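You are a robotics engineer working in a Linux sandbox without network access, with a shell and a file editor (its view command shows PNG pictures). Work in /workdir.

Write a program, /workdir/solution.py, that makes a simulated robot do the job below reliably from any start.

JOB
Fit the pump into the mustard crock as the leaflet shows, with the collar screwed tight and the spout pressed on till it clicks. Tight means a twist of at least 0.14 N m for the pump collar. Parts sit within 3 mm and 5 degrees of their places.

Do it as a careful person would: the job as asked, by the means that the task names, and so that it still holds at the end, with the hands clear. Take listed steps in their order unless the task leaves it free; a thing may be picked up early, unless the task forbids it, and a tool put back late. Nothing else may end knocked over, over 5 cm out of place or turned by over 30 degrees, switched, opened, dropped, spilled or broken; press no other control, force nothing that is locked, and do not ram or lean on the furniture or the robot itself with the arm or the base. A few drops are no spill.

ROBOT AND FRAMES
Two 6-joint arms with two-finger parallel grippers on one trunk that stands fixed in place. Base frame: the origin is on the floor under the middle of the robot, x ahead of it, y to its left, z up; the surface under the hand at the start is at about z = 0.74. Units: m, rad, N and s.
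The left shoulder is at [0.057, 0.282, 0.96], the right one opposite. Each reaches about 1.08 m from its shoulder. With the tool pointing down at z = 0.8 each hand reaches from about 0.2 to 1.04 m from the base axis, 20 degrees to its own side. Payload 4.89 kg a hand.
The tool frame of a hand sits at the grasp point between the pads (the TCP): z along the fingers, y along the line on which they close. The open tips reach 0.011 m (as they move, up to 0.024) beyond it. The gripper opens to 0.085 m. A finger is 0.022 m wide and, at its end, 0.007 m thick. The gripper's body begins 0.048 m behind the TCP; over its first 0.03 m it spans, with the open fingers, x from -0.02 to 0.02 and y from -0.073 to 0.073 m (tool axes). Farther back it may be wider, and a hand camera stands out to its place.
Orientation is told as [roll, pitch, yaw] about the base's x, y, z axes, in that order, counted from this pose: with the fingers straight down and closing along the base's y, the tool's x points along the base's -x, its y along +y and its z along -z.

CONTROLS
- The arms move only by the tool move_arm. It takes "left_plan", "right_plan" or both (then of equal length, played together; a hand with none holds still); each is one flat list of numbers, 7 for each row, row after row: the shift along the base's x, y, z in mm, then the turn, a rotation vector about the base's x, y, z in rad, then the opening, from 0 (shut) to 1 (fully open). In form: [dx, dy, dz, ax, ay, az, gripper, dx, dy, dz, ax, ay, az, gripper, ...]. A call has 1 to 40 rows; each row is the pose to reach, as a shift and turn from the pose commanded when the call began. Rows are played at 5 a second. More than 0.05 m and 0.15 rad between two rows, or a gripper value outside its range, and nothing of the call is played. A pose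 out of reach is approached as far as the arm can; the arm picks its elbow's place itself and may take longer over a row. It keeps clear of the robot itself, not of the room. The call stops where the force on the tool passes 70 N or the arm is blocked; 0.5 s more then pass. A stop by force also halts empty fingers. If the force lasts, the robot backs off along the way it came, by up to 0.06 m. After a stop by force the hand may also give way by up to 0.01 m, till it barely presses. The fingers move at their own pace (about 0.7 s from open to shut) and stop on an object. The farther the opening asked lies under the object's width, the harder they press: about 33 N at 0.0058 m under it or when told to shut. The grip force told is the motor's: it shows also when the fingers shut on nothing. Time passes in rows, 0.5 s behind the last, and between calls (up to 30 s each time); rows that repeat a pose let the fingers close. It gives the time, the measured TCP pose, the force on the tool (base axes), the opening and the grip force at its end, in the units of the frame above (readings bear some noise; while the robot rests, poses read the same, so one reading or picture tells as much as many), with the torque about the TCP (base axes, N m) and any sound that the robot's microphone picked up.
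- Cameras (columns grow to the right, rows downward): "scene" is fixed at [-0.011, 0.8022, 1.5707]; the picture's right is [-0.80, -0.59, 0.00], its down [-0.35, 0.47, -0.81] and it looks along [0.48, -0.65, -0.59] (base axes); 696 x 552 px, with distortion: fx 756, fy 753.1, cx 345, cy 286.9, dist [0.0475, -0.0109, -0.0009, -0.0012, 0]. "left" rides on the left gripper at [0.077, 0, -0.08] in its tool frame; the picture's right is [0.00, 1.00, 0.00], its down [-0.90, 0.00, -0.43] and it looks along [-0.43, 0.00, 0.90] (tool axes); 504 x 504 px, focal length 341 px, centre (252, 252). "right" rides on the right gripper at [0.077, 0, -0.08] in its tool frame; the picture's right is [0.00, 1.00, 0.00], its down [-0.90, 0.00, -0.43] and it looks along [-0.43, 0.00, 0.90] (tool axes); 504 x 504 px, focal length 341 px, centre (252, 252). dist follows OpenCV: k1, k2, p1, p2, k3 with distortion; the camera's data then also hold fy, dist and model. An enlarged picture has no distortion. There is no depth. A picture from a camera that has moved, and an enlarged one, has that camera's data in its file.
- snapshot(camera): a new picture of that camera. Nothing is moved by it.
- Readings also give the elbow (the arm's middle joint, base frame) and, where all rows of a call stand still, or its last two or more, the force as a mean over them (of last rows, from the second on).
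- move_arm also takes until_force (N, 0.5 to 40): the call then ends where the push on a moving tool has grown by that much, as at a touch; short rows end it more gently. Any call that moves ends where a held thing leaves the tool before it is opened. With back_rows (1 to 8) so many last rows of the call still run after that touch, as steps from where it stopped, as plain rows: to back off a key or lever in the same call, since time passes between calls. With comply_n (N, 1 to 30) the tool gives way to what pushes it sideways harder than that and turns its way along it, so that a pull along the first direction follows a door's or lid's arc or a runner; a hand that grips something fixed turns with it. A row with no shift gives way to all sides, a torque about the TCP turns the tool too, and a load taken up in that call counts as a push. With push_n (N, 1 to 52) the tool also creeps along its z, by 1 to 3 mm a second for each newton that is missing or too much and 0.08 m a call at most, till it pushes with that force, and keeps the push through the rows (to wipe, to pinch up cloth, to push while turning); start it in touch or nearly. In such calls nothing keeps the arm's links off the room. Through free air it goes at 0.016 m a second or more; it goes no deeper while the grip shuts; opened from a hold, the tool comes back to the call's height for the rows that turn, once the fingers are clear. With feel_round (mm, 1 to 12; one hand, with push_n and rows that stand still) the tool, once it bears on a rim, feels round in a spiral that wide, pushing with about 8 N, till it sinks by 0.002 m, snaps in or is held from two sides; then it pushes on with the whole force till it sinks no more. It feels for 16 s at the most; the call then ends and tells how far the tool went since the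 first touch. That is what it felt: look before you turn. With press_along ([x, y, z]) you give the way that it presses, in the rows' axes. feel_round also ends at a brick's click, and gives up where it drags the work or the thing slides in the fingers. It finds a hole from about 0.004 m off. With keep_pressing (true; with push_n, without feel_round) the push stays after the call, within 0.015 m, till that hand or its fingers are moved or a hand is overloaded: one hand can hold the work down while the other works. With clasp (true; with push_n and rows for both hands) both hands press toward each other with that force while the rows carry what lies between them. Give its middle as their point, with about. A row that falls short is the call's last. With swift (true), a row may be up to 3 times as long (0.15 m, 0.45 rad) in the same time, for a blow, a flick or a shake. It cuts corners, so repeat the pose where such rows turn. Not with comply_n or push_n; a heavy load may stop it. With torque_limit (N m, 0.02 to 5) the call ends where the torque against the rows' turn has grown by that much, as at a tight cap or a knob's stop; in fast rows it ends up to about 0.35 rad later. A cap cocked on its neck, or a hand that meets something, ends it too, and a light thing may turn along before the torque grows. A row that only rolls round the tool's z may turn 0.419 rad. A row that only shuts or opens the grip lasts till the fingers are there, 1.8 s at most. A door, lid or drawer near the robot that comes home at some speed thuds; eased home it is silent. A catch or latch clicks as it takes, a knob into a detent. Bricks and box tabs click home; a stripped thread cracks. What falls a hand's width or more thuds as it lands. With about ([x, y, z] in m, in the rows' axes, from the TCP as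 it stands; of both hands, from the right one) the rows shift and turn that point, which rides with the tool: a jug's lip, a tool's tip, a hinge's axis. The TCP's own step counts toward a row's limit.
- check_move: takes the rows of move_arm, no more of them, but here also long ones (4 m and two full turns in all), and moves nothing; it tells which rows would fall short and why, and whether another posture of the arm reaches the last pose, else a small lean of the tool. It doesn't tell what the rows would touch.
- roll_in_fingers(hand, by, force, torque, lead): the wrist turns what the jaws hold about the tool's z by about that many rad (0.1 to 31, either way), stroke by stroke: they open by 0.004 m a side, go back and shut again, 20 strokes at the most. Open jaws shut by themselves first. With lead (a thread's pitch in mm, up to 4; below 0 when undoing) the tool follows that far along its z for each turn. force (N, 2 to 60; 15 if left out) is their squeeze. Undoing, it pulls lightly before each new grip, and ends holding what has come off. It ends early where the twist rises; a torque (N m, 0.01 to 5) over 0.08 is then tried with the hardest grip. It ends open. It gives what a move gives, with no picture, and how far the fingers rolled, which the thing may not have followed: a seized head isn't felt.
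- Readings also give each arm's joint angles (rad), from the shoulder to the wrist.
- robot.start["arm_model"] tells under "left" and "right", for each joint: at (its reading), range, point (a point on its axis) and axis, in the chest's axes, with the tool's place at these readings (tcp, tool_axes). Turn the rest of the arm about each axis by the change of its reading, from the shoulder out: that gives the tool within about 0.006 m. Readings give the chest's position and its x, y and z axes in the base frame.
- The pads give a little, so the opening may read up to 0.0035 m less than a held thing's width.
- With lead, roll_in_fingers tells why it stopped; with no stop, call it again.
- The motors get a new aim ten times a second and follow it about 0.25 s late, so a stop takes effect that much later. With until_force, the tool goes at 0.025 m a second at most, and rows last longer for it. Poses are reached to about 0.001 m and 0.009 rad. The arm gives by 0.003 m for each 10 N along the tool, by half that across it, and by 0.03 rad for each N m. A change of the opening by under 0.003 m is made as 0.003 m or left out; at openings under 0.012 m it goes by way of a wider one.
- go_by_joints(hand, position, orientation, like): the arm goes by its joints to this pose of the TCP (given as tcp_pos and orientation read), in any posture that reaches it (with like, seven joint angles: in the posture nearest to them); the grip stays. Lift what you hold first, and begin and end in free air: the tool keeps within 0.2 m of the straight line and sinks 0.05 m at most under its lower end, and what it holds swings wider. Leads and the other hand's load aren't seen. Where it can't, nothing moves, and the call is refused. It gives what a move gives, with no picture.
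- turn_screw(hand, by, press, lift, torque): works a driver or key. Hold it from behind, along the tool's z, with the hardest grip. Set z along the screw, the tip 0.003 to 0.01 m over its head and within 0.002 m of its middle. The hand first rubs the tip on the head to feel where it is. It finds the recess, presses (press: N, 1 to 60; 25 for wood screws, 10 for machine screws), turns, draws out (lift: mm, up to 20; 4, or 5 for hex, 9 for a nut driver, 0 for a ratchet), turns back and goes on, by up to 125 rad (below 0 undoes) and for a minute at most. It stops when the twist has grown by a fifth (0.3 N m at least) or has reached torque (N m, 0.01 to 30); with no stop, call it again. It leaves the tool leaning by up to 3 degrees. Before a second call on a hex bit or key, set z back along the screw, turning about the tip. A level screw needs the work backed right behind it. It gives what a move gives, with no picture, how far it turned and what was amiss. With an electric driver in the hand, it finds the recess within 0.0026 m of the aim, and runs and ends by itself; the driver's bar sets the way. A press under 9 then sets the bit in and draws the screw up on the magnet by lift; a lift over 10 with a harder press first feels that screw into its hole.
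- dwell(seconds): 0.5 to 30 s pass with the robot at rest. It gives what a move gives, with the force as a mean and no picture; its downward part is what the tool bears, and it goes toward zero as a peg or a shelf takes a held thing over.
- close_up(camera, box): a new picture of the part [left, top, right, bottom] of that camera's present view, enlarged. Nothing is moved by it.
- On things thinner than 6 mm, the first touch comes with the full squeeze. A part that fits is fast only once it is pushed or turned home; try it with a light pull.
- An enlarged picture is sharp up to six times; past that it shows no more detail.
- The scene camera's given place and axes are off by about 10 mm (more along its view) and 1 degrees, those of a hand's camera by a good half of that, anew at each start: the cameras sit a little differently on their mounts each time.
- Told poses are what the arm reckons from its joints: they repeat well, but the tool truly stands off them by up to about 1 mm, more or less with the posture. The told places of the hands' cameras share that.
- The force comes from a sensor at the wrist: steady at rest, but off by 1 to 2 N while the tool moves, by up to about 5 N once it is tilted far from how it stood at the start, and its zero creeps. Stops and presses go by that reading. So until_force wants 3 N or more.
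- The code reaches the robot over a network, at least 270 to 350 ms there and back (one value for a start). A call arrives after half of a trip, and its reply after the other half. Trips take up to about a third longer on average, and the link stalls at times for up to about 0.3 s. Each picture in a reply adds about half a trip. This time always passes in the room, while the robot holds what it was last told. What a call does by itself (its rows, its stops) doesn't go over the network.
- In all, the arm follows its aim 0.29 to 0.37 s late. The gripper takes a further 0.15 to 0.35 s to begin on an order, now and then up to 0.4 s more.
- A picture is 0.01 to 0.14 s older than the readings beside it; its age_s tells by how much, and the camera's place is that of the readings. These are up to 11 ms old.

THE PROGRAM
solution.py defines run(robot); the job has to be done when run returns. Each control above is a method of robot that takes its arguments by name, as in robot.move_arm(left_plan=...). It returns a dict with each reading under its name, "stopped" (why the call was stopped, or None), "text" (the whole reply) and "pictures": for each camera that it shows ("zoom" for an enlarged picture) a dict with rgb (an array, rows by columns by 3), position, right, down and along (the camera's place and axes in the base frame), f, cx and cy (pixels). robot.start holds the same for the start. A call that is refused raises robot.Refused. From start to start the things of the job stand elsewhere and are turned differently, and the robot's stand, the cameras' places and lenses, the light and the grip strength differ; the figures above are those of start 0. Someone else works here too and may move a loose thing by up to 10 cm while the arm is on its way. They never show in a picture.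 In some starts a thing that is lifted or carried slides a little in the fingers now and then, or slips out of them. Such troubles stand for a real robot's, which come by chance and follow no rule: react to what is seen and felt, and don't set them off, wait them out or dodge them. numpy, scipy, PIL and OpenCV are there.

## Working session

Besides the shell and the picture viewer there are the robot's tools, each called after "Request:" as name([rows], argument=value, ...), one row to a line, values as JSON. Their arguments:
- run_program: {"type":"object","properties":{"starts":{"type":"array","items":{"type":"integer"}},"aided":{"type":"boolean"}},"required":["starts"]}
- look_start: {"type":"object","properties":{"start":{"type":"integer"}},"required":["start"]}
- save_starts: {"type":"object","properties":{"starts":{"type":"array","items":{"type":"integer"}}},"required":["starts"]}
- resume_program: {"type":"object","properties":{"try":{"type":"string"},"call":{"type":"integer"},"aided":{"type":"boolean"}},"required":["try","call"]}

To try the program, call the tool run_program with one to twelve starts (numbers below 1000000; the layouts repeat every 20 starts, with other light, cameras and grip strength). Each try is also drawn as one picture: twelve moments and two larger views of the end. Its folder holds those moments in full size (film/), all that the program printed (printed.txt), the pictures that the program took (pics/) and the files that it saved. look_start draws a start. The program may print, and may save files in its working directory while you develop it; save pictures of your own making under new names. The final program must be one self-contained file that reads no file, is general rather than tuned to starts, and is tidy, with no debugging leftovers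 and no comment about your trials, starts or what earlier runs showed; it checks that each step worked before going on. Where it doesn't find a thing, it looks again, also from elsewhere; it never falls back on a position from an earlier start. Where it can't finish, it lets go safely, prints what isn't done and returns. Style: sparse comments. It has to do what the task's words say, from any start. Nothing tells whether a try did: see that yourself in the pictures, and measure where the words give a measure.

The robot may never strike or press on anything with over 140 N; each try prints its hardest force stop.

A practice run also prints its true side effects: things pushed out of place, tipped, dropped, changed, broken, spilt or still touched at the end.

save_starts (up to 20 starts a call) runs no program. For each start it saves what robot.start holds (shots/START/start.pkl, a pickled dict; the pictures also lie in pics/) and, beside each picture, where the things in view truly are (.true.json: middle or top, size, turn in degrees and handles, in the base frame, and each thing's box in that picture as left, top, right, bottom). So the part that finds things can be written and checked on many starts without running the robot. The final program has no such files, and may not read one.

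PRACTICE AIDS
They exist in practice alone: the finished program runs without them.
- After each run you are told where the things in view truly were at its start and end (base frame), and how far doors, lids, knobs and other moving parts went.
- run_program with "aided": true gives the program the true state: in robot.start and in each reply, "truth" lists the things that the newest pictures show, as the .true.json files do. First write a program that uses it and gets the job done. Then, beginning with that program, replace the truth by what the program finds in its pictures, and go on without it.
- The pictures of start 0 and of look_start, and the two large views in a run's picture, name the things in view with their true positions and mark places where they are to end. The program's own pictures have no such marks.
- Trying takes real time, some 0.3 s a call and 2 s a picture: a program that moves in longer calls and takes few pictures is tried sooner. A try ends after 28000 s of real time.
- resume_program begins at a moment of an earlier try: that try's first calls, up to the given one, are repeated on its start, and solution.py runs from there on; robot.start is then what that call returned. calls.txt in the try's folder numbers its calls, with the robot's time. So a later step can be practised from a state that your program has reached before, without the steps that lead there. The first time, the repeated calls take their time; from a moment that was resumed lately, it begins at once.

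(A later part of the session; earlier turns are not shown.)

```bash
cd /workdir; cat src/q_job.py
```

```text
# ---------------------------------------------------------------- the job

TIGHT = 0.22
STROKE = 3.0
LEAD = 3 * MM
THREAD_TRAVEL = 9 * MM
BALL_SEAT = 27 * MM


class Job:
    def __init__(self, robot):
        self.arms = Arms(robot)
        self.room = Room(self.arms)
        self.things = self.room.things
        self.seated = set()
        self.stale = set()
        self.front = np.pi
        self.side = 'left'
        self.held = self.grip = self.source = None

    def prepare(self):
        views = survey(self.room)
        for name in ('barrel', 'spout', 'collar', 'plunger', 'ball'):
            body = find(PARTS[name], views, self.room)
            if body:
                self.things[name] = body
        self.front = heading(-self.things['board'].pose[:3, 0])
        for name, part in PARTS.items():
            if name not in self.things:
                with contextlib.suppress(Mishap, GiveUp):
                    self.locate(part)

    def persist(self, step, part):
        """Does the step, with a new look and another go after each mishap."""
        for go in range(10):
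            try:
                if go:
                    self.look_again(part)
                return step(part)
            except (Mishap, ValueError) as trouble:
                print(f'{part.name}: {trouble}')
                self.stale.add(part.name)
                self.put_back()
        raise GiveUp(f'the {part.name} went wrong too often')

    def finish(self):
        try:
            self.put_back()
            for side in SIDES:
                self.room.park(side)
        except Mishap as trouble:
            print(f'The hands are not clear: {trouble}')

    def fit(self, part):
        if part.name not in self.seated:
            self.fetch(part)
            self.insert(part)
            if not self.in_seat(part, list(SIDES)):
                raise Mishap('it is not in its seat')

    # ------------------------------------------------------------ looking

    def look_again(self, part):
        """Finds the crock anew, and sees whether the part is on it."""
        room, crock = self.room, self.things['crock']
        views = [view for side, sign in SIDES.items() for view in room.views(
            side, [(crock.middle, 0.4, 0, 90), (crock.middle, 0.38, -80 * sign, 50)])]
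        _, moved = best_shift(views, crock, square_grid(0.12, 0.003), [])
        moved = fitted(views, moved, np.array([0.005, 0.005] + [1e-5] * 4), (4, 3, 2, 1.5), [])
        if edge_share(views, moved, []) < 0.4:
            raise Mishap('the crock does not show')
        for name in ('crock', *self.seated - {'ball'}):
            body = self.things[name]
            self.things[name] = Body(body.shape, shifted(body.pose, moved.middle - crock.middle))
        mouth = mouth_of(part, room)
        if not any(room.visit(self.side, viewpoint(mouth, 0.25, azimuth, 60)) for azimuth in (0, 40, -40)):
            raise Mishap('the hand did not get to the crock')
        self.in_seat(part, self.watch(mouth))

    def locate(self, part):
        """Looks for the part round its last place, then all over the table."""
        room, board = self.room, self.things['board'].pose
        last = self.things.pop(part.name, None)
        rounds = [[np.r_[last.middle[:2], room.table_z + 0.02]]] if last else []
        for ahead in (-0.08, 0.07, -0.22):
            rounds.append([placed(board, (ahead, aside, 0.01)) for aside in (0.08, 0.33, -0.08, -0.33)])
        for spots in rounds:
            views = [view for spot in spots for view in room.views_round(spot)]
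            for _ in range(3):
                sighting = find(part, views, room, 0.8 * SURE)
                if sighting is None:
                    break
                if self.confirm(part, sighting):
                    return
        if not room.false_sightings:
            raise GiveUp(f'the {part.name} was not found')
        room.false_sightings.clear()
        raise Mishap('it shows nowhere else')

    def confirm(self, part, body):
        """Fits the part anew to enlarged pictures of the place where it seems to be."""
        room, reach = self.room, part.shape.radius + 0.02
        views = room.views_round(body.middle, 0.28, body.middle + square_grid(reach, reach))
        if len(views) > 1:
            place = placed(body.pose, part.spots.mean(0)) * (1, 1, 0)
            _, better = best_fit(part, [body, *poses_at(part, place, views, room)], views, room)
            score, better = best_fit(part, rocked(better), views, room)
            if score < SURE + 0.13 * (part.shape is not BALL):
                room.false_sightings.append(body)
                return False
            body = better
        self.things[part.name] = body
        self.stale.discard(part.name)
        return True

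    def glance(self, part):
        """Brings the part's pose up to date from the working hand's camera."""
        body, others = self.things[part.name], self.room.bodies(part.name)
        view = self.arms.look(self.side, body.skin())
        guesses = body, best_shift([view], body, square_grid(0.006, 0.0015), others)[1]
        score, body = max((tried(part, guess, part.slack(4, 0.3, 0.2, 4), (3, 2, 1.5, 1, 1), [view], self.room)
                           for guess in guesses), key=first)
        if score < 0.85 * SURE:
            raise Mishap('it is not where it was')
        self.things[part.name] = body
        return body

    def watch(self, target):
        """Brings the other hand's camera to the target's side. Tells whose cameras now see it."""
        side = other(self.side)
        self.things['hand'] = hand = self.arms.hand(self.side)
        ring = target + np.array(list(itertools.product((-0.02, 0.02), (-0.02, 0.02), (-0.02, 0, 0.02))))
        stands = [viewpoint(target, 0.3, -azimuth * SIDES[side], elevation)
                  for elevation in (22, 35) for azimuth in (85, 60, 110, 35)]
        stands.sort(key=lambda tool: hand.hides(ring, placed(tool, CAMERA_AT)).sum() // 4)
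        there = any(self.room.go(side, tool) for tool in stands)
        del self.things['hand']
        return [self.side, side] if there else [self.side]

    def measure(self, part, sides, options, shifts):
        """Fits the crock with what sits in it, and the best of the part's options, to new pictures.
        None unless they show the part."""
        room, foot = self.room, self.things['crock'].pose[:3, 3]
        span = np.concatenate([options[0].skin(), mouth_of(part, room) + square_grid(0.04, 0.04)])
        span[:, 2] = span[:, 2].clip(foot[2] + 0.085)
        views = [self.arms.look(side, np.concatenate([span + UP * 0.01, [foot + UP * 0.09]])) for side in sides]
        names = ['crock', *sorted(self.seated - {'ball', part.name})]
        heights = [self.things[name].pose[2, 3] for name in names]
        stack = [Body(self.things[name].shape, frame((*foot[:2], z))) for name, z in zip(names, heights)]
        slacks = [np.r_[0.5 * MM, 0.5 * MM, (2 if name == 'crock' else 0.5) * MM, [0.1 * DEG] * 3] for name in names]
        body = best_of(part, options, shifts, views, room)
        *stack, body = adjust(views, stack + [body], slacks + [part.slack(1, 1, 1, 2)], (4, 3, 2, 1.5, 1, 1, 0.7),
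                              room.bodies(part.name, *names), joined=len(names))
        if edge_share(views, stack[0], stack[1:] + [body]) < 0.4:
            raise Mishap('the crock is not where it was')
        for name, each, z in zip(names, stack, heights):
            self.things[name] = Body(each.shape, frame((*each.pose[:2, 3], z), each.pose[:3, :3]))
        return body if match(part, body, views, room) > SURE else None

    def in_seat(self, part, sides):
        """Whether the part sits on the crock as it should."""
        if part.shape is BALL:
            fits = self.ball_shows()
            if fits:
                self.things.pop('ball', None)
        else:
            seat = seat_of(part, self.room)
            yaws = np.arange(0, 360, 4) * DEG if part.shape is SPOUT else [0]
            options = [Body(part.shape, frame(seat, yawed(self.front + yaw))) for yaw in yaws]
            shifts = np.concatenate([square_grid(0.002, 0.002) + UP * rise for rise in np.arange(-0.01, 0.04, 0.002)])
            body = self.measure(part, sides, options, shifts)
            fits = False
            if body:
                self.things[part.name] = body
                self.stale.discard(part.name)
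                miss = body.pose[:3, 3] - seat_of(part, self.room)
                fits = miss[2] < 3 * MM and np.hypot(*miss[:2]) < 4 * MM and tilt_of(body.pose) < 5 * DEG
        (self.seated.add if fits else self.seated.discard)(part.name)
        return fits

    def ball_shows(self):
        """Looks down the barrel for the ball's outline."""
        mouth = mouth_of(PARTS['ball'], self.room)
        if not any(self.room.visit(self.side, viewpoint(mouth, 0.19, azimuth, 90)) for azimuth in (0, 60, -60)):
            raise Mishap('the camera did not get over the barrel')
        views = [self.arms.look(self.side, mouth + square_grid(0.015, 0.015))]
        barrel = fitted(views, self.things['barrel'], PARTS['barrel'].slack(2, 0.1, 0.1), (2, 1.5, 1), [])
        ball = Body(BALL, frame(placed(barrel.pose, UP * BALL_SEAT)))
        _, ball = best_shift(views, ball, square_grid(0.0016, 0.0004), [])
        ball = fitted(views, ball, PARTS['ball'].slack(0.5, 0.1, 0), (0.5, 0.5), [])
        return edge_share(views, ball, []) > 0.6

    # ------------------------------------------------------------ picking and carrying

    def fetch(self, part):
        arms, room = self.arms, self.room
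        if part.name in self.stale or part.name not in self.things:
            self.locate(part)
        # Till the jaws have proved it, this may be a false sighting.
        room.false_sightings.append(self.things[part.name])
        for side in SIDES:
            room.park(side)
        pick, lay = plan_picking(part, self.front, room), None
        if pick is None:
            pick, lay = plan_laying(part, room)
        if pick is None:
            raise Mishap('there is no way to take it')
        self.side, self.grip = pick.side, pick.grip
        if not arms.travel(self.side, pick.way, pick.opening):
            raise Mishap('the hand did not get there')
        self.grasp(part, self.grip)
        room.false_sightings.clear()
        self.held, self.source = part, self.things.pop(part.name).pose
        self.stale.add(part.name)
        tool = arms.tool(self.side)
        eased = shifted(tool, UP * 0.012)
        self.carry(between(tool, eased, 0.005) + gently([eased, lifted(part, self.grip, tool, room)]))
        if lay is not None:
            self.source = lay
            raise Mishap('it has to be laid down for another grip')

    def grasp(self, part, grip):
        """Comes in from the backed pose, with a look before and after, and shuts the jaws."""
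        arms, side = self.arms, self.side
        grasp = self.glance(part).pose @ inverse(grip.pose)
        arms.line(side, backed(grasp, 0.045))
        if arms.line(side, grasp, 0.005, until_force=5):
            arms.line(side, backed(arms.tool(side), 1 * MM))
        try:
            miss = placed(inverse(arms.tool(side)), (self.glance(part).pose @ inverse(grip.pose))[:3, 3])
            if abs(miss[2]) > 3.5 * MM or np.hypot(*miss[:2]) > 6 * MM:
                raise Mishap('the fingers are not round it')
            if abs(miss[1]) > 0.7 * MM or abs(miss[0]) > 2 * MM:
                shift = arms.tool(side)[:3, :2] @ miss[:2]
                arms.line(side, shifted(arms.tool(side), shift * (1, 1, shift[2] > 0)), until_force=5)
            opening = arms.openings[side]
            arms.jaws(side, 0)
            if abs(arms.gap(side) - grip.width) > 3.5 * MM:
                arms.jaws(side, opening)
                raise Mishap('the jaws did not close on it')
        except Mishap:
            arms.line(side, backed(arms.tool(side)), 0.02)
            raise

    def carry(self, poses, **options):
        arms, side = self.arms, self.side
        arms.play(side, poses, **options)
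        if arms.gap(side) < max(self.grip.width - 8 * MM, self.grip.width / 2):
            self.set_free()
            arms.line(side, shifted(arms.tool(side), UP * 0.04), 0.02)
            raise Mishap('it slipped out of the fingers')

    def set_free(self):
        self.things[self.held.name] = Body(self.held.shape, self.arms.tool(self.side) @ self.grip.pose)
        self.held = None

    def release(self):
        arms, side = self.arms, self.side
        arms.jaws(side, min(arms.gap(side) + 0.012, FULL_GAP))
        arms.line(side, backed(arms.tool(side), 0.015), 0.005)
        arms.line(side, backed(arms.tool(side), APPROACH - 0.015), 0.02)

    def put_back(self):
        """Sets what the hand holds down where it was taken from, or else straight below."""
        arms, room, side, part = self.arms, self.room, self.side, self.held
        if not part:
            if not arms.openings[side] and arms.gap(side) > 0.02:
                self.release()
            return
        room.park(other(side))
        home = self.source @ inverse(self.grip.pose)
        ways = room.routes(side, arms.tool(side), lifted(part, self.grip, home, room), arms.joints(side),
                           loaded(part, self.grip))
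        arms.play(side, gently([arms.tool(side), *next(ways, [[]])[0]]))
        down = min(arms.tool(side)[2, 3] - home[2, 3], 0.3) + 0.003
        arms.line(side, shifted(arms.tool(side), -UP * down), 0.005, until_force=4)
        self.set_free()
        self.release()

    # ------------------------------------------------------------ putting in

    def hover(self, part):
        """Carries the part to above its seat and brings the other camera up."""
        arms, room, side = self.arms, self.room, self.side
        room.park(other(side))
        way = plan_placing(part, side, self.grip, arms.tool(side), arms.joints(side), self.front, room)
        if way is None:
            raise Mishap('there is no way to put it in from this grip')
        self.carry(gently([arms.tool(side), *way]) + way[-1:])
        if np.linalg.norm(arms.tool(side)[:3, 3] - way[-1][:3, 3]) > 0.01:
            raise Mishap('the arm did not get there with it')
        return self.watch(mouth_of(part, room) + UP * 0.02)

    def see_grip(self, part, sides):
        """Measures how the part sits in the fingers, where it may have slid or swung."""
        tool = self.arms.tool(self.side)
        pose = tool @ self.grip.pose
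        pitches, slides = [0], np.arange(-8, 3)[:, None] * UP * MM
        if part.shape is not BALL:
            pitches = sorted(range(-90, 91, 5), key=abs)
            slides = np.array([(x, 0, z) for x in range(-12, 13, 2) for z in range(-20, 21, 2)]) * MM @ tool[:3, :3].T
        options = [Body(part.shape, twisted(pose, np.r_[0, 0, 0, tool[:3, 1] * pitch * DEG],
                                            placed(pose, self.grip.contact))) for pitch in pitches]
        body = self.measure(part, sides, options, slides)
        if body is None:
            self.carry([tool])
            raise Mishap('it does not show in the hand as it should')
        self.grip = Grip(inverse(tool) @ body.pose, self.grip.width, self.grip.contact)
        return body.pose

    def aim(self, part, sides):
        """Brings the part square over its guide; False if it has swung too far for that."""
        for _ in range(4):
            pose = self.see_grip(part, sides)
            upright = np.zeros(3) if part.shape is BALL else swing(pose[:3, 2], UP)
            if np.linalg.norm(upright) > 12 * DEG:
                return False
            shift = mouth_of(part, self.room) + UP * 0.007 - pose[:3, 3]
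            tool = self.arms.tool(self.side)
            goal = twisted(tool, np.r_[shift, upright], pose[:3, 3])
            self.carry(between(tool, goal, 0.01, 0.05) + [goal], until_force=6)
            if np.linalg.norm(shift) < (3 if part.shape is BALL else 1.5) * MM and np.linalg.norm(upright) < 1.5 * DEG:
                break
        return True

    def lower(self, part):
        """Lowers the part as far as the hand can go with it; False if it catches on the way."""
        arms, room = self.arms, self.room
        above = arms.tool(self.side)
        foot = (above @ self.grip.pose)[:3, 3]
        entered = shifted(above, mouth_of(part, room) - UP * min(0.7 * part.depth, 0.04) - foot)
        seated = shifted(above, seat_of(part, room) - foot)
        short = min(shortfall(part, self.grip, seated, room), part.leeway + 4 * MM)
        end = shifted(seated, UP * (short if short or part.shape is BALL else -3 * MM))
        way = between(above, entered, 0.004) + between(entered, end, 0.004)
        self.carry([pose for pose in way if pose[2, 3] > end[2, 3]] + [end], until_force=5)
        if arms.tool(self.side)[2, 3] - seated[2, 3] < min(short, part.leeway) + 4.5 * MM:
            return True
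        self.carry(between(arms.tool(self.side), above, 0.005))
        return False

    def insert(self, part):
        sides = self.hover(part)
        for _ in range(5):
            if not self.aim(part, sides):
                sides = self.hover(part)
            elif self.lower(part):
                self.set_free()
                self.release()
                return
        raise Mishap('it caught on the way in')

    # ------------------------------------------------------------ making fast

    def take_seated(self, part, grip):
        if not self.room.visit(self.side, backed(self.things[part.name].pose @ inverse(grip.pose)), grip.width + 0.014):
            raise Mishap('the hand did not get there')
        self.grasp(part, grip)

    def leave_seated(self, part, grip):
        """Lets go and gives the part's pose as the cameras then see it."""
        self.things[part.name] = Body(part.shape, self.arms.tool(self.side) @ grip.pose)
        self.release()
        if not self.in_seat(part, self.watch(self.things[part.name].middle)):
            raise Mishap('it has left its seat')
        return self.things[part.name].pose

    def roll(self, angle, step, lead=0, **options):
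        """Turns the hand about the upright, following that lead. Tells how far, and what stopped it."""
        start = self.arms.tool(self.side)
        poses = [twisted(start, np.r_[0, 0, lead * a / (2 * np.pi), 0, 0, a], start[:3, 3])
                 for a in np.linspace(0, angle, int(abs(angle) / step) + 2)[1:]]
        stopped = self.arms.play(self.side, poses, **options)
        done = heading(self.arms.tool(self.side)[:3, 0]) - heading(start[:3, 0])
        return wrapped(done - angle / 2) + angle / 2, stopped or ''

    def tighten(self, part):
        """Screws the collar down till the twist rises, then slowly till that has passed what counts as tight."""
        self.fit(part)
        arms, side, grip = self.arms, self.side, part.grips[0]
        self.things['collar'] = Body(COLLAR, frame(self.things['collar'].pose[:3, 3], yawed(STROKE / 2)))
        self.take_seated(part, grip)
        slow, tight = 0, False
        for _ in range(16):
            if slow:
                done, stopped = self.roll(-0.58, 0.015, LEAD, torque_limit=TIGHT)
            else:
                done, stopped = self.roll(-STROKE, 0.1, LEAD, torque_limit=0.08)
            tight = slow and 'torque' in stopped
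            if tight or stopped and 'torque' not in stopped:
                break
            slow = 2 if stopped else max(slow - 1, 0)
            # The jaws open between strokes, so each stroke's twist counts from nothing.
            arms.jaws(side, grip.width + 0.012)
            self.roll(-done, 0.25)
            arms.jaws(side, 0)
        pose = self.leave_seated(part, grip)
        if not tight or pose[2, 3] > seat_of(part, self.room)[2] - THREAD_TRAVEL + 2.5 * MM:
            raise Mishap('it is not tight yet')

    def press(self, part):
        """Turns the spout's nozzle to the front and presses the spout on till it clicks."""
        self.fit(part)
        arms, side, pose = self.arms, self.side, self.things['spout'].pose
        for force in (27, 27, 33, 39, 39):
            off = wrapped(self.front - heading(pose[:3, 0]))
            if 'snap' in arms.sounds and abs(off) < 2 * DEG:
                return
            step = np.clip(off, -1.7, 1.7)
            halfway = frame(axes=yawed(heading(pose[:3, 0]) + step / 2))
            grip = min((grip for grip in part.grips if lean_of(inverse(grip.pose)) < DEG and not grip.contact[0]),
                       key=lambda grip: angle_between(halfway @ inverse(grip.pose), frame(axes=FINGERS_DOWN))
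                       + 3 * abs(grip.pose[1, 0]))
            self.things['spout'] = Body(SPOUT, frame(pose[:3, 3], yawed(heading(pose[:3, 0]))))
            self.take_seated(part, grip)
            self.roll(step, 0.1)
            if step == off and 'snap' not in arms.sounds:
                arms.line(side, shifted(arms.tool(side), -UP * 0.018), 0.001, until_force=force)
            pose = self.leave_seated(part, grip)
        raise GiveUp('the spout did not click on facing the front')


def run(robot):
    job = Job(robot)
    steps = [(f'fit the {name}', job.fit, part) for name, part in PARTS.items()]
    steps.insert(-1, ('screw the collar tight', job.tighten, PARTS['collar']))
    steps.append(('press the spout on', job.press, PARTS['spout']))
    try:
        job.prepare()
        while steps:
            job.persist(*steps[0][1:])
            del steps[0]
    except Exception as trouble:
        print(f'Stopped: {trouble}. Not done: ' + ', '.join(step[0] for step in steps))
    else:
        print('The pump is fitted.')
    job.finish()
```

```bash
cd /workdir; cat src/m_arms.py src/k_chain.py; cat dev/rs.py dev/tp.py dev/tg.py dev/hooks.py dev/slip.py
```

```text
class Arms:
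    """The robot's calls, with the newest readings."""

    def __init__(self, robot):
        self.robot, self.reading = robot, robot.start
        chest = frame(robot.start['chest position'], np.array(robot.start['chest axes']).T)
        self.chains = {side: Chain(robot.start['arm_model'][side], chest) for side in SIDES}
        self.sounds = ''
        self.mounts = dict.fromkeys(SIDES, MOUNT)
        self.gains = dict.fromkeys(SIDES, 1.0)
        self.openings = {side: self.gap(side) for side in SIDES}

    def call(self, name, **arguments):
        try:
            reply = getattr(self.robot, name)(**arguments)
        except self.robot.Refused as refusal:
            raise Mishap(refusal) from refusal
        self.reading = {**self.reading, **reply}
        self.sounds += str(reply.get('heard') or '')
        return reply

    def tool(self, side):
        axes = Rotation.from_euler('xyz', self.reading[side + '_orientation']).as_matrix()
        return frame(self.reading[side + '_tcp_pos'], axes @ FINGERS_DOWN)

    def gap(self, side):
        return float(np.clip(self.reading[side + '_finger_gap'], 0, FULL_GAP))

    def joints(self, side):
        return np.array(self.reading[side + '_joint angles'])[self.chains[side].live]

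    def hand(self, side):
        return Body(hand_shape(round(self.gap(side), 3)), self.tool(side))

    def play(self, side, poses, opening=None, **options):
        """Runs the tool through the poses; tells why it stopped early, if it did."""
        if opening is not None:
            self.openings[side] = opening
        start = self.tool(side)
        for row in range(0, len(poses), MOST_ROWS):
            batch = poses[row:row + MOST_ROWS]
            plan = rows_of(start, batch, min(self.openings[side] / FULL_GAP, 1))
            stopped = self.call('move_arm', **{side + '_plan': plan}, **options)['stopped']
            if stopped:
                return stopped
            start = batch[-1]
        return None

    def travel(self, side, poses, opening=None):
        self.play(side, poses + poses[-1:], opening)
        return np.linalg.norm(self.tool(side)[:3, 3] - poses[-1][:3, 3]) < 0.01

    def line(self, side, goal, step=0.03, **options):
        return self.play(side, between(self.tool(side), goal, step), **options)

    def jaws(self, side, opening):
        self.play(side, [self.tool(side)] * 3, opening)

    def in_reach(self, side, poses):
        stride = len(poses) // (MOST_ROWS - 1) + 1
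        plan = rows_of(self.tool(side), poses[stride - 1::stride] + poses[-1:], min(self.openings[side] / FULL_GAP, 1))
        try:
            return 'fall short' not in self.robot.check_move(**{side + '_plan': plan})['text']
        except self.robot.Refused:
            return False

    def look(self, side, points=None):
        """A picture from the hand's camera, enlarged round the points if there are any."""
        if points is None:
            picture = self.call('snapshot', camera=side)['pictures'][side]
        else:
            local = placed(inverse(self.tool(side) @ self.mounts[side]), points)
            pixels = (local[:, :2] / local[:, 2:].clip(0.02) * FOCAL + PICTURE / 2).clip(0, PICTURE)
            half = int(np.clip(np.ptp(pixels, axis=0).max() / 2 + 12, PICTURE / 10, PICTURE / 2))
            middle = ((pixels.min(0) + pixels.max(0)) / 2).clip(half, PICTURE - half).astype(int)
            box = [int(edge) for edge in (*middle - half, *middle + half)]
            picture = self.call('close_up', camera=side, box=box)['pictures']['zoom']
        picture = {**picture, 'rgb': picture['rgb'] * self.gains[side]}
        return View(picture, side, self.tool(side), self.mounts[side], [self.hand(each) for each in SIDES])


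# ---------------------------------------------------------------- arms

class Chain:
    """Kinematics of one arm, for trying out paths before they are run."""

    def __init__(self, model, chest):
        self.live = [i for i, axis in enumerate(model['axis']) if any(axis)]
        self.zero = np.array(model['at'])[self.live]
        self.limits = np.array(model['range'])[self.live]
        self.points = placed(chest, np.array(model['point'])[self.live])
        self.axes = unit(np.array(model['axis'])[self.live] @ chest[:3, :3].T)
        self.tool = chest @ frame(model['tcp'], turn(turn_of(np.array(model['tool_axes']).T)))

    def forward(self, joints):
        spins = turn(self.axes * (joints - self.zero)[:, None])
        pose, points, axes = np.eye(4), [], []
        for spin, point, axis in zip(spins, self.points, self.axes):
            points.append(placed(pose, point))
            axes.append(pose[:3, :3] @ axis)
            pose = pose @ frame(point - spin @ point, spin)
        return pose @ self.tool, np.array(points), np.array(axes)

    def follow(self, poses, joints):
        """Joint angles and wrist points along the poses; None if the arm can't follow."""
        wrists = []
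        for goal in poses:
            before = joints
            for _ in range(8):
                pose, points, axes = self.forward(joints)
                error = np.r_[goal[:3, 3] - pose[:3, 3], turn_of(goal[:3, :3] @ pose[:3, :3].T)]
                if np.abs(error).max() < 0.002:
                    break
                jacobian = np.vstack([np.cross(axes, pose[:3, 3] - points).T, axes.T])
                joints = joints + np.linalg.solve(jacobian.T @ jacobian + 1e-5 * np.eye(6), jacobian.T @ error)
            else:
                return None
            room = np.minimum(joints - self.limits[:, 0], self.limits[:, 1] - joints)
            straight = abs(np.sin(joints[4])) < 0.25 or joints[2] < 0.3
            if room.min() < 0.06 or straight or np.abs(joints - before).max() > 0.6:
                return None
            wrists.append(points[3:])
        return joints, np.array(wrists)


def between(start, end, step=0.04, turn_step=0.13, extra_turns=0):
    """Poses on the straight line to end; the roll about the tool's z may go the long way round."""
    shift = end[:3, 3] - start[:3, 3]
    lean = swing(start[:3, 2], end[:3, 2])
    rest = (turn(lean) @ start[:3, :3]).T @ end[:3, :3]
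    roll = heading(rest[:, 0]) + 2 * np.pi * extra_turns
    count = int(max(np.linalg.norm(shift) / step, np.hypot(np.linalg.norm(lean), roll) / turn_step)) + 1
    return [frame(start[:3, 3] + shift * s, turn(lean * s) @ start[:3, :3] @ yawed(roll * s))
            for s in np.arange(1, count + 1) / count]


def gently(poses):
    return [pose for pair in zip(poses, poses[1:]) for pose in between(*pair, 0.012, 0.07)]


def rows_of(start, poses, opening):
    rows, last = [], np.zeros(3)
    for pose in poses:
        vector = turn_of(pose[:3, :3] @ start[:3, :3].T)
        last = min((vector + k * 2 * np.pi * unit(vector) for k in (0, -1, 1)),
                   key=lambda option: np.linalg.norm(option - last))
        rows += [*(pose[:3, 3] - start[:3, 3]) / MM, *last, opening]
    return [float(value) for value in rows]
# replays the survey of runs from their pictures: rs.py part|all run...
exec(open('/workdir/dev/pic.py').read())
import re
LOGS=[];_m=match
def match(part,body,views,room):
    m=_m(part,body,views,room); LOGS.append((m,body,views)); return m
def replay(run):
    fs=[f for f in sorted(glob.glob(f'/workdir/runs/{run}/pics/*.json')) if not f.split('/')[-1].startswith('000')]
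    fs=list(itertools.takewhile(lambda f:'zoom' not in f,fs))
    class A: mounts=dict.fromkeys(SIDES,MOUNT); gains={}
    room=Room(A); todo=[(int(f.split('/')[-1][:3]),f.split('_')[-1][:-5]) for f in fs]
    def views(side,aims,points=None):
        out=[]
        while todo and todo[0][1]==side and len(out)<len(aims):
            v=pic(run,*todo.pop(0),A.mounts); o=other(side)
            v.hands=[Body(OPEN,v.tool),Body(OPEN,frame((0.45,0.42*SIDES[o],1.1),FINGERS_DOWN))]; out.append(v)
        return out
    room.views=views
    return survey(room),room
if __name__=='__main__':
  for run in sys.argv[2:]:
    run=run.rstrip('/').split('/')[-1]; V,room=replay(run); o=run; t0=time.time()
    for n in ('barrel','spout','collar','plunger','ball'):
        LOGS.clear(); b=find(PARTS[n],V,room)
        if b is None: o+=f' | {n} NONE'; continue
        room.things[n]=b; wrong=[l for l in LOGS if np.linalg.norm(l[1].middle-b.middle)>0.03]
        o+=f" | {n[:3]} {max(l[0] for l in LOGS if l[1] is b):.2f}/{max([l[0] for l in wrong],default=0):.2f}"
        if n==sys.argv[1]:
            for l in LOGS: print(f'   {l[0]:.2f}',l[1].middle*1000,len(l[2]))
            sheet([draw(v,[b],size=240,crop=0.04,gamma=0.7) for v in [l for l in LOGS if l[1] is b][0][2]],6)
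    print(o,(room.things['ball'].middle-room.things['board'].middle)*1000 if 'ball' in room.things else '',f'{time.time()-t0:.0f}s',flush=True)
exec(open('/workdir/dev/lib.py').read())
class R: 
    start=None
def fake(D,room):
    S=pickle.load(open('/workdir/shots/0/start.pkl','rb')); r=R(); r.start=S; a=Arms(r); a.in_reach=lambda *x:True; room.arms=a
D,V,room=load3('/workdir/runs/022_start15/find05.pkl'); fake(D,room)
rng=np.random.default_rng(0)
for n,tilt in (('barrel',85),('plunger',94.3),('collar',180),('collar',117),('collar',90),('spout',180),('spout',86),('ball',0),('barrel',180),('plunger',180)):
    part=PARTS[n]; res=''
    D,V,room=load3('/workdir/runs/022_start15/find05.pkl'); fake(D,room); keep=None
    for m in PARTS:
        if m==n: break
        if m=='ball': room.things.pop(m)
        else: room.things[m]=Body(SHN[m],frame(seat_of(PARTS[m],room)))
    t0=time.time()
    while len(res)<14:
        ax=yawed(rng.uniform(0,6.28))@turn([tilt*DEG,0,0])
        p=placed(room.things['board'].pose,(rng.uniform(-0.1,0.1),rng.uniform(0,0.2)*(1 if n in('barrel','plunger','ball') else -1),0))
        b=Body(part.shape,frame(p-UP*(part.shape.skin@ax[2]).min()-ax@part.shape.middle*(1,1,0),ax))
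        if min(x.distance(b.skin()) for x in room.bodies(n,'board'))<0: continue
        room.things[n]=b
        res+='D' if plan_picking(part,np.pi,room) else 'l' if plan_laying(part,room)[0] else '-'
    print(n,tilt,res,f'{time.time()-t0:.0f}s',flush=True)
    room.things.pop(n)
    if keep: room.things[n]=keep
exec(open('/workdir/dev/lib.py').read())
D,V,room0=load3('/workdir/runs/022_start15/find05.pkl')
rng=np.random.default_rng(0)
for n,tilt in (('barrel',85),('plunger',94.3),('collar',0),('collar',180),('spout',0),('spout',86),('ball',0),('plunger',0),('barrel',0)):
    if sys.argv[1:] and n not in sys.argv[1:]: continue
    part=PARTS[n]; room=copy.copy(room0); room.things=dict(room0.things)
    for m in PARTS:
        if m==n: break
        if m=='ball': room.things.pop(m)
        else: room.things[m]=Body(SHN[m],frame(seat_of(PARTS[m],room)))
    N=0; bad=[]
    while N<60:
        ax=yawed(rng.uniform(0,6.28))@turn([tilt*DEG,0,0])
        p=placed(room.things['board'].pose,(rng.uniform(-0.1,0.1),rng.uniform(0,0.22)*(1 if n in('barrel','plunger','ball') else -1),0))
        b=Body(part.shape,frame(p-UP*(part.shape.skin@ax[2]).min()-ax@part.shape.middle*(1,1,0),ax))
        ds={k:x.distance(b.skin()) for k,x in room.things.items() if k not in(n,'board')}
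        if min(ds.values())<0: continue
        room.things[n]=b; N+=1
        if not ranked_grips(part,part.grips+part.spare_grips,room): bad.append(' '.join(f'{k[:3]}{d*1000:.0f}' for k,d in ds.items() if d<0.045))
    print(n,tilt,len(bad),bad,flush=True)


# ======== development hooks
import pickle, time, traceback
_log = open('log.txt', 'w'); _T = {}; _ims = []; _dump = []
np.set_printoptions(precision=1, suppress=True, linewidth=200)
def LOG(*a): print(*a, file=_log, flush=True)
_call = Arms.call
def _spy(self, name, **k):
    r = _call(self, name, **k); _spy.n = getattr(_spy, 'n', 0) + 1
    for t in r.get('truth') or []: _T[t['name'].split()[-1]] = t
    if r.get('heard') or r.get('stopped') and 'until_force' not in k and 'torque_limit' not in k:
        s = 'left' if 'left_plan' in k else 'right'
        LOG(f"   [{r['clock']:.0f}] stop", s, str(r.get('stopped'))[:70], r.get('heard'), np.array(r[s + '_tcp_pos']) * 1000, r[s + '_force'], r[s + '_ft_torque'][2])
    for p in r.get('pictures', {}).values(): _spy.raw = p['rgb']
    return r
Arms.call = _spy
_look = Arms.look
def _look2(self, side, points=None):
    v = _look(self, side, points); v.raw = _spy.raw; return v
Arms.look = _look2
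def _err(name, b):
    t = _T.get(name)
    if not t or b is None: return ''
    c = placed(b.pose, {'barrel': (0, 0, .0535), 'ball': (0, 0, .008), 'plunger': (0, 0, .046), 'collar': (0, 0, .0175), 'spout': (.0235, 0, .015), 'crock': (0, 0, .0575)}[name])
    return f"err {(c - t['centre']) / MM} tilt {tilt_of(b.pose) / DEG:.1f}/{t['tilt']}" + (f" yaw {wrapped(heading(b.pose[:3, 0]) - (t['yaw'] - 90) * DEG) / DEG:.1f}" if name == 'spout' else '')
def _draw(v, bodies, others, text):
    im = np.ascontiguousarray(((v.raw / 255.) ** 0.7 * 255).astype(np.uint8)[:, :, ::-1])
    for b in bodies:
        _, px, _, o = v.lines(b, [x for x in list(bodies) + list(others) if x is not b and x.shape is not b.shape])
        for p, oo in zip(px, o): cv2.circle(im, (int(p[0] * 16), int(p[1] * 16)), 16, (0, 255, 0) if oo else (255, 0, 255), -1, cv2.LINE_AA, 4)
    im = im[::-1, ::-1].copy(); cv2.putText(im, f'{len(_ims)} {text}', (5, 28), 0, 0.9, (0, 0, 255), 2)
    cv2.imwrite(f'o{len(_ims):03d}.jpg', im); _ims.append(0)
_match = match
def match(part, body, views, room):
    m = _match(part, body, views, room); match.last = (m, edge_share(views, body, room.bodies(part.name)), body, views); match.two = getattr(match, 'two', [])[-1:] + [match.last]; return m
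def _wrap(cls, name, after):
    f = getattr(cls, name)
    def g(self, *a, **k):
        try: r = f(self, *a, **k)
        except (Mishap, GiveUp) as e:
            after(self, e, *a); raise
        after(self, r, *a); return r
    setattr(cls, name, g)
def _g(self, r, part):
    m, e, b, vs = max(match.two[-2:], key=first); LOG(f'  glance o{len(_ims)}', part.name, f'm{m:.2f} e{e:.2f}', _err(part.name, b)); _draw(vs[0], [b], self.room.bodies(), f'glance {m:.2f}')
_wrap(Job, 'glance', _g)
def _m(self, r, part, sides, options, shifts):
    if match.last[2].shape is not part.shape: return LOG('  measure', r)
    if isinstance(r, Exception): LOG('  measure', r)
    m, e, b, vs = match.last; body = options[0]; held = self.held
    LOG(f"  measure o{len(_ims)} {'held' if held else 'seat'}", part.name, len(vs), f'm{m:.2f}', 'moved', (b.pose[:3, 3] - body.pose[:3, 3]) / MM, f'{angle_between(b.pose, body.pose) / DEG:.0f}', 'off', (b.pose[:3, 3] - (mouth_of(part, self.room) if held else seat_of(part, self.room))) / MM, _err(part.name, b), '| guide', _err(part.guide, self.things[part.guide]).split('tilt')[0][4:], f"e{edge_share(vs, self.things['crock'], self.room.bodies('crock') + [b]):.2f}")
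    for v in vs: _draw(v, [b] + [self.things[n] for n in ['crock', *self.seated - {'ball', part.name}]], self.room.bodies(), f'{part.name} {m:.2f}')
_wrap(Job, 'measure', _m)
_es = edge_share
def edge_share(views, body, others):
    edge_share.last = (_es(views, body, others), views, body); return edge_share.last[0]
def _b(self, r):
    e, vs, b = edge_share.last; LOG(f'  ball o{len(_ims)} {r} {e:.2f}', _T.get('ball', {}).get('centre')); _draw(vs[0], [b], [], 'ball')
_wrap(Job, 'ball_shows', _b)
_wrap(Job, 'look_again', lambda self, r, part: LOG('  looked again', r, _err('crock', self.things['crock']), sorted(self.seated)))
_wrap(Job, 'lower', lambda self, r, part: r is True or LOG('  lower', r, self.arms.tool(self.side)[:3, 3] * 1000))
_wrap(Job, 'prepare', lambda self, r: [LOG('found', n, _err(n, self.things.get(n))) for n in ['crock', *PARTS]])
_wrap(Job, 'locate', lambda self, r, part: LOG('located', part.name, r, _err(part.name, self.things.get(part.name)), self.things[part.name].middle * 1000 if part.name in self.things else None))
_wrap(Job, 'persist', lambda self, r, step, part: LOG(f"== {part.name} {r} at {self.arms.reading['clock']:.0f} s"))
_wrap(Job, 'grasp', lambda self, r, part, grip: LOG(f'  grasp {r} gap {self.arms.gap(self.side) * 1000:.1f}'))
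_wrap(Job, 'roll', lambda self, r, angle, *a: angle < 0 and LOG(f'   roll {r[0]:.2f} {str(r[1])[-75:-40]}', self.arms.tool(self.side)[:3, 3] * 1000, self.arms.reading[self.side + '_force'], self.arms.reading[self.side + '_ft_torque'][2]))
_plan = plan_picking
def plan_picking(part, front, room):
    t = time.process_time(); p = _plan(part, front, room)
    if p:
        g = room.things[part.name].pose @ inverse(p[1].pose)
        LOG(f'plan {part.name} {p[0]} w{p[1].width * 1000:.0f} open {p[2] * 1000:.0f} pick lean {lean_of(g) / DEG:.0f} x', g[:3, 0], 'z', g[:3, 2], f'place lean {lean_of(inverse(p[1].pose)) / DEG:.0f}', f'{time.process_time() - t:.1f}s')
    else: LOG('plan none', part.name, f'{time.process_time() - t:.1f}s')
    return p
_lay = plan_laying
def plan_laying(part, room):
    t = time.process_time(); p, pose = _lay(part, room)
    if p: LOG(f'>> lay {part.name} {p.side} w{p.grip.width * 1000:.0f} pick lean {lean_of(room.things[part.name].pose @ inverse(p.grip.pose)) / DEG:.0f} tilt {tilt_of(pose) / DEG:.0f}', pose[:3, 3] * 1000, f'{time.process_time() - t:.1f}s')
    return p, pose
_find = find; _nf = [0]
def _dumpv(part, views, room):
    if _nf[0] >= 4:
        pickle.dump(dict(part=part.name, views=[dict(rgb=v.raw, f=v.f, cx=v.centre[0] + .5, cy=v.centre[1] + .5, side=v.side, tool=v.tool, pose=v.pose, hands=[(0.085, h.pose) for h in v.hands]) for v in views], mounts=room.arms.mounts, things={n: b.pose for n, b in room.things.items()}, truth=dict(_T), reading={k: v for k, v in room.arms.reading.items() if k != 'pictures'}), open(f'find{_nf[0]:02d}.pkl', 'wb'))
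    _nf[0] += 1
def find(part, views, room, *a):
    _dumpv(part, views, room)
    return _find(part, views, room, *a)
_bf = best_fit
def best_fit(part, guesses, views, room):
    r = _bf(part, guesses, views, room)
    if views[0].f > 400: LOG(f'>> confirm find{_nf[0]:02d} {r[0]:.2f}', _err(part.name, r[1])); _dumpv(part, views, room)
    return r
_print = print
def print(*a, **k):
    if 'file' not in k: _print('>>', *a, file=_log, flush=True)
    _print(*a, **k)

_run = run
def run(robot):
    try: _run(robot)
    except Exception: LOG(traceback.format_exc()); raise
    LOG('end', [(n, t['centre'], t['yaw'], t['tilt']) for n, t in _T.items() if n in ('crock', *PARTS)])
def _tb(cls, name):
    f = getattr(cls, name)
    def g(self, *a):
        try: return f(self, *a)
        except (Mishap, GiveUp): raise
        except Exception: LOG(traceback.format_exc()); raise
    setattr(cls, name, g)
for _n in ('fit', 'tighten', 'press', 'look_again', 'put_back', 'prepare'): _tb(Job, _n)

# lets each part go once, somewhere along its carry
_rng = None; _left = {}; BALL_TOO = 0.0; RANGE = (0.1, 0.3)
_carry = Job.carry
def _carry2(self, poses, **o):
    global _rng
    if _rng is None: _rng = np.random.default_rng(int(self.arms.robot.start['pictures']['left']['rgb'].sum()))
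    n = self.held.name; arms, side = self.arms, self.side
    if n not in _left: _left[n] = _rng.uniform(*RANGE) if n != 'ball' or _rng.random() < BALL_TOO else 99
    d = np.cumsum(np.linalg.norm(np.diff([arms.tool(side)[:3, 3]] + [p[:3, 3] for p in poses], axis=0), axis=1))
    if d[-1] > _left[n]:
        k = int(np.argmax(d > _left[n])); _left[n] = 99
        if k > 3 and arms.play(side, poses[:k - 3]): return _carry(self, [arms.tool(side)])
        rest = poses[max(k - 3, 0):k + 4]; rest += rest[-1:] * 3
        plan = rows_of(arms.tool(side), rest, 0)
        for i in range(min(2, len(rest) - 3), len(rest)): plan[7 * i + 6] = (self.grip.width + 0.003) / FULL_GAP
        arms.call('move_arm', **{side + '_plan': plan})
        LOG('>> DROPPED', n, 'from', arms.tool(side)[:3, 3] * 1000)
        arms.jaws(side, 0); poses = [arms.tool(side)]
    else: _left[n] -= d[-1]
    return _carry(self, poses, **o)
Job.carry = _carry2
```

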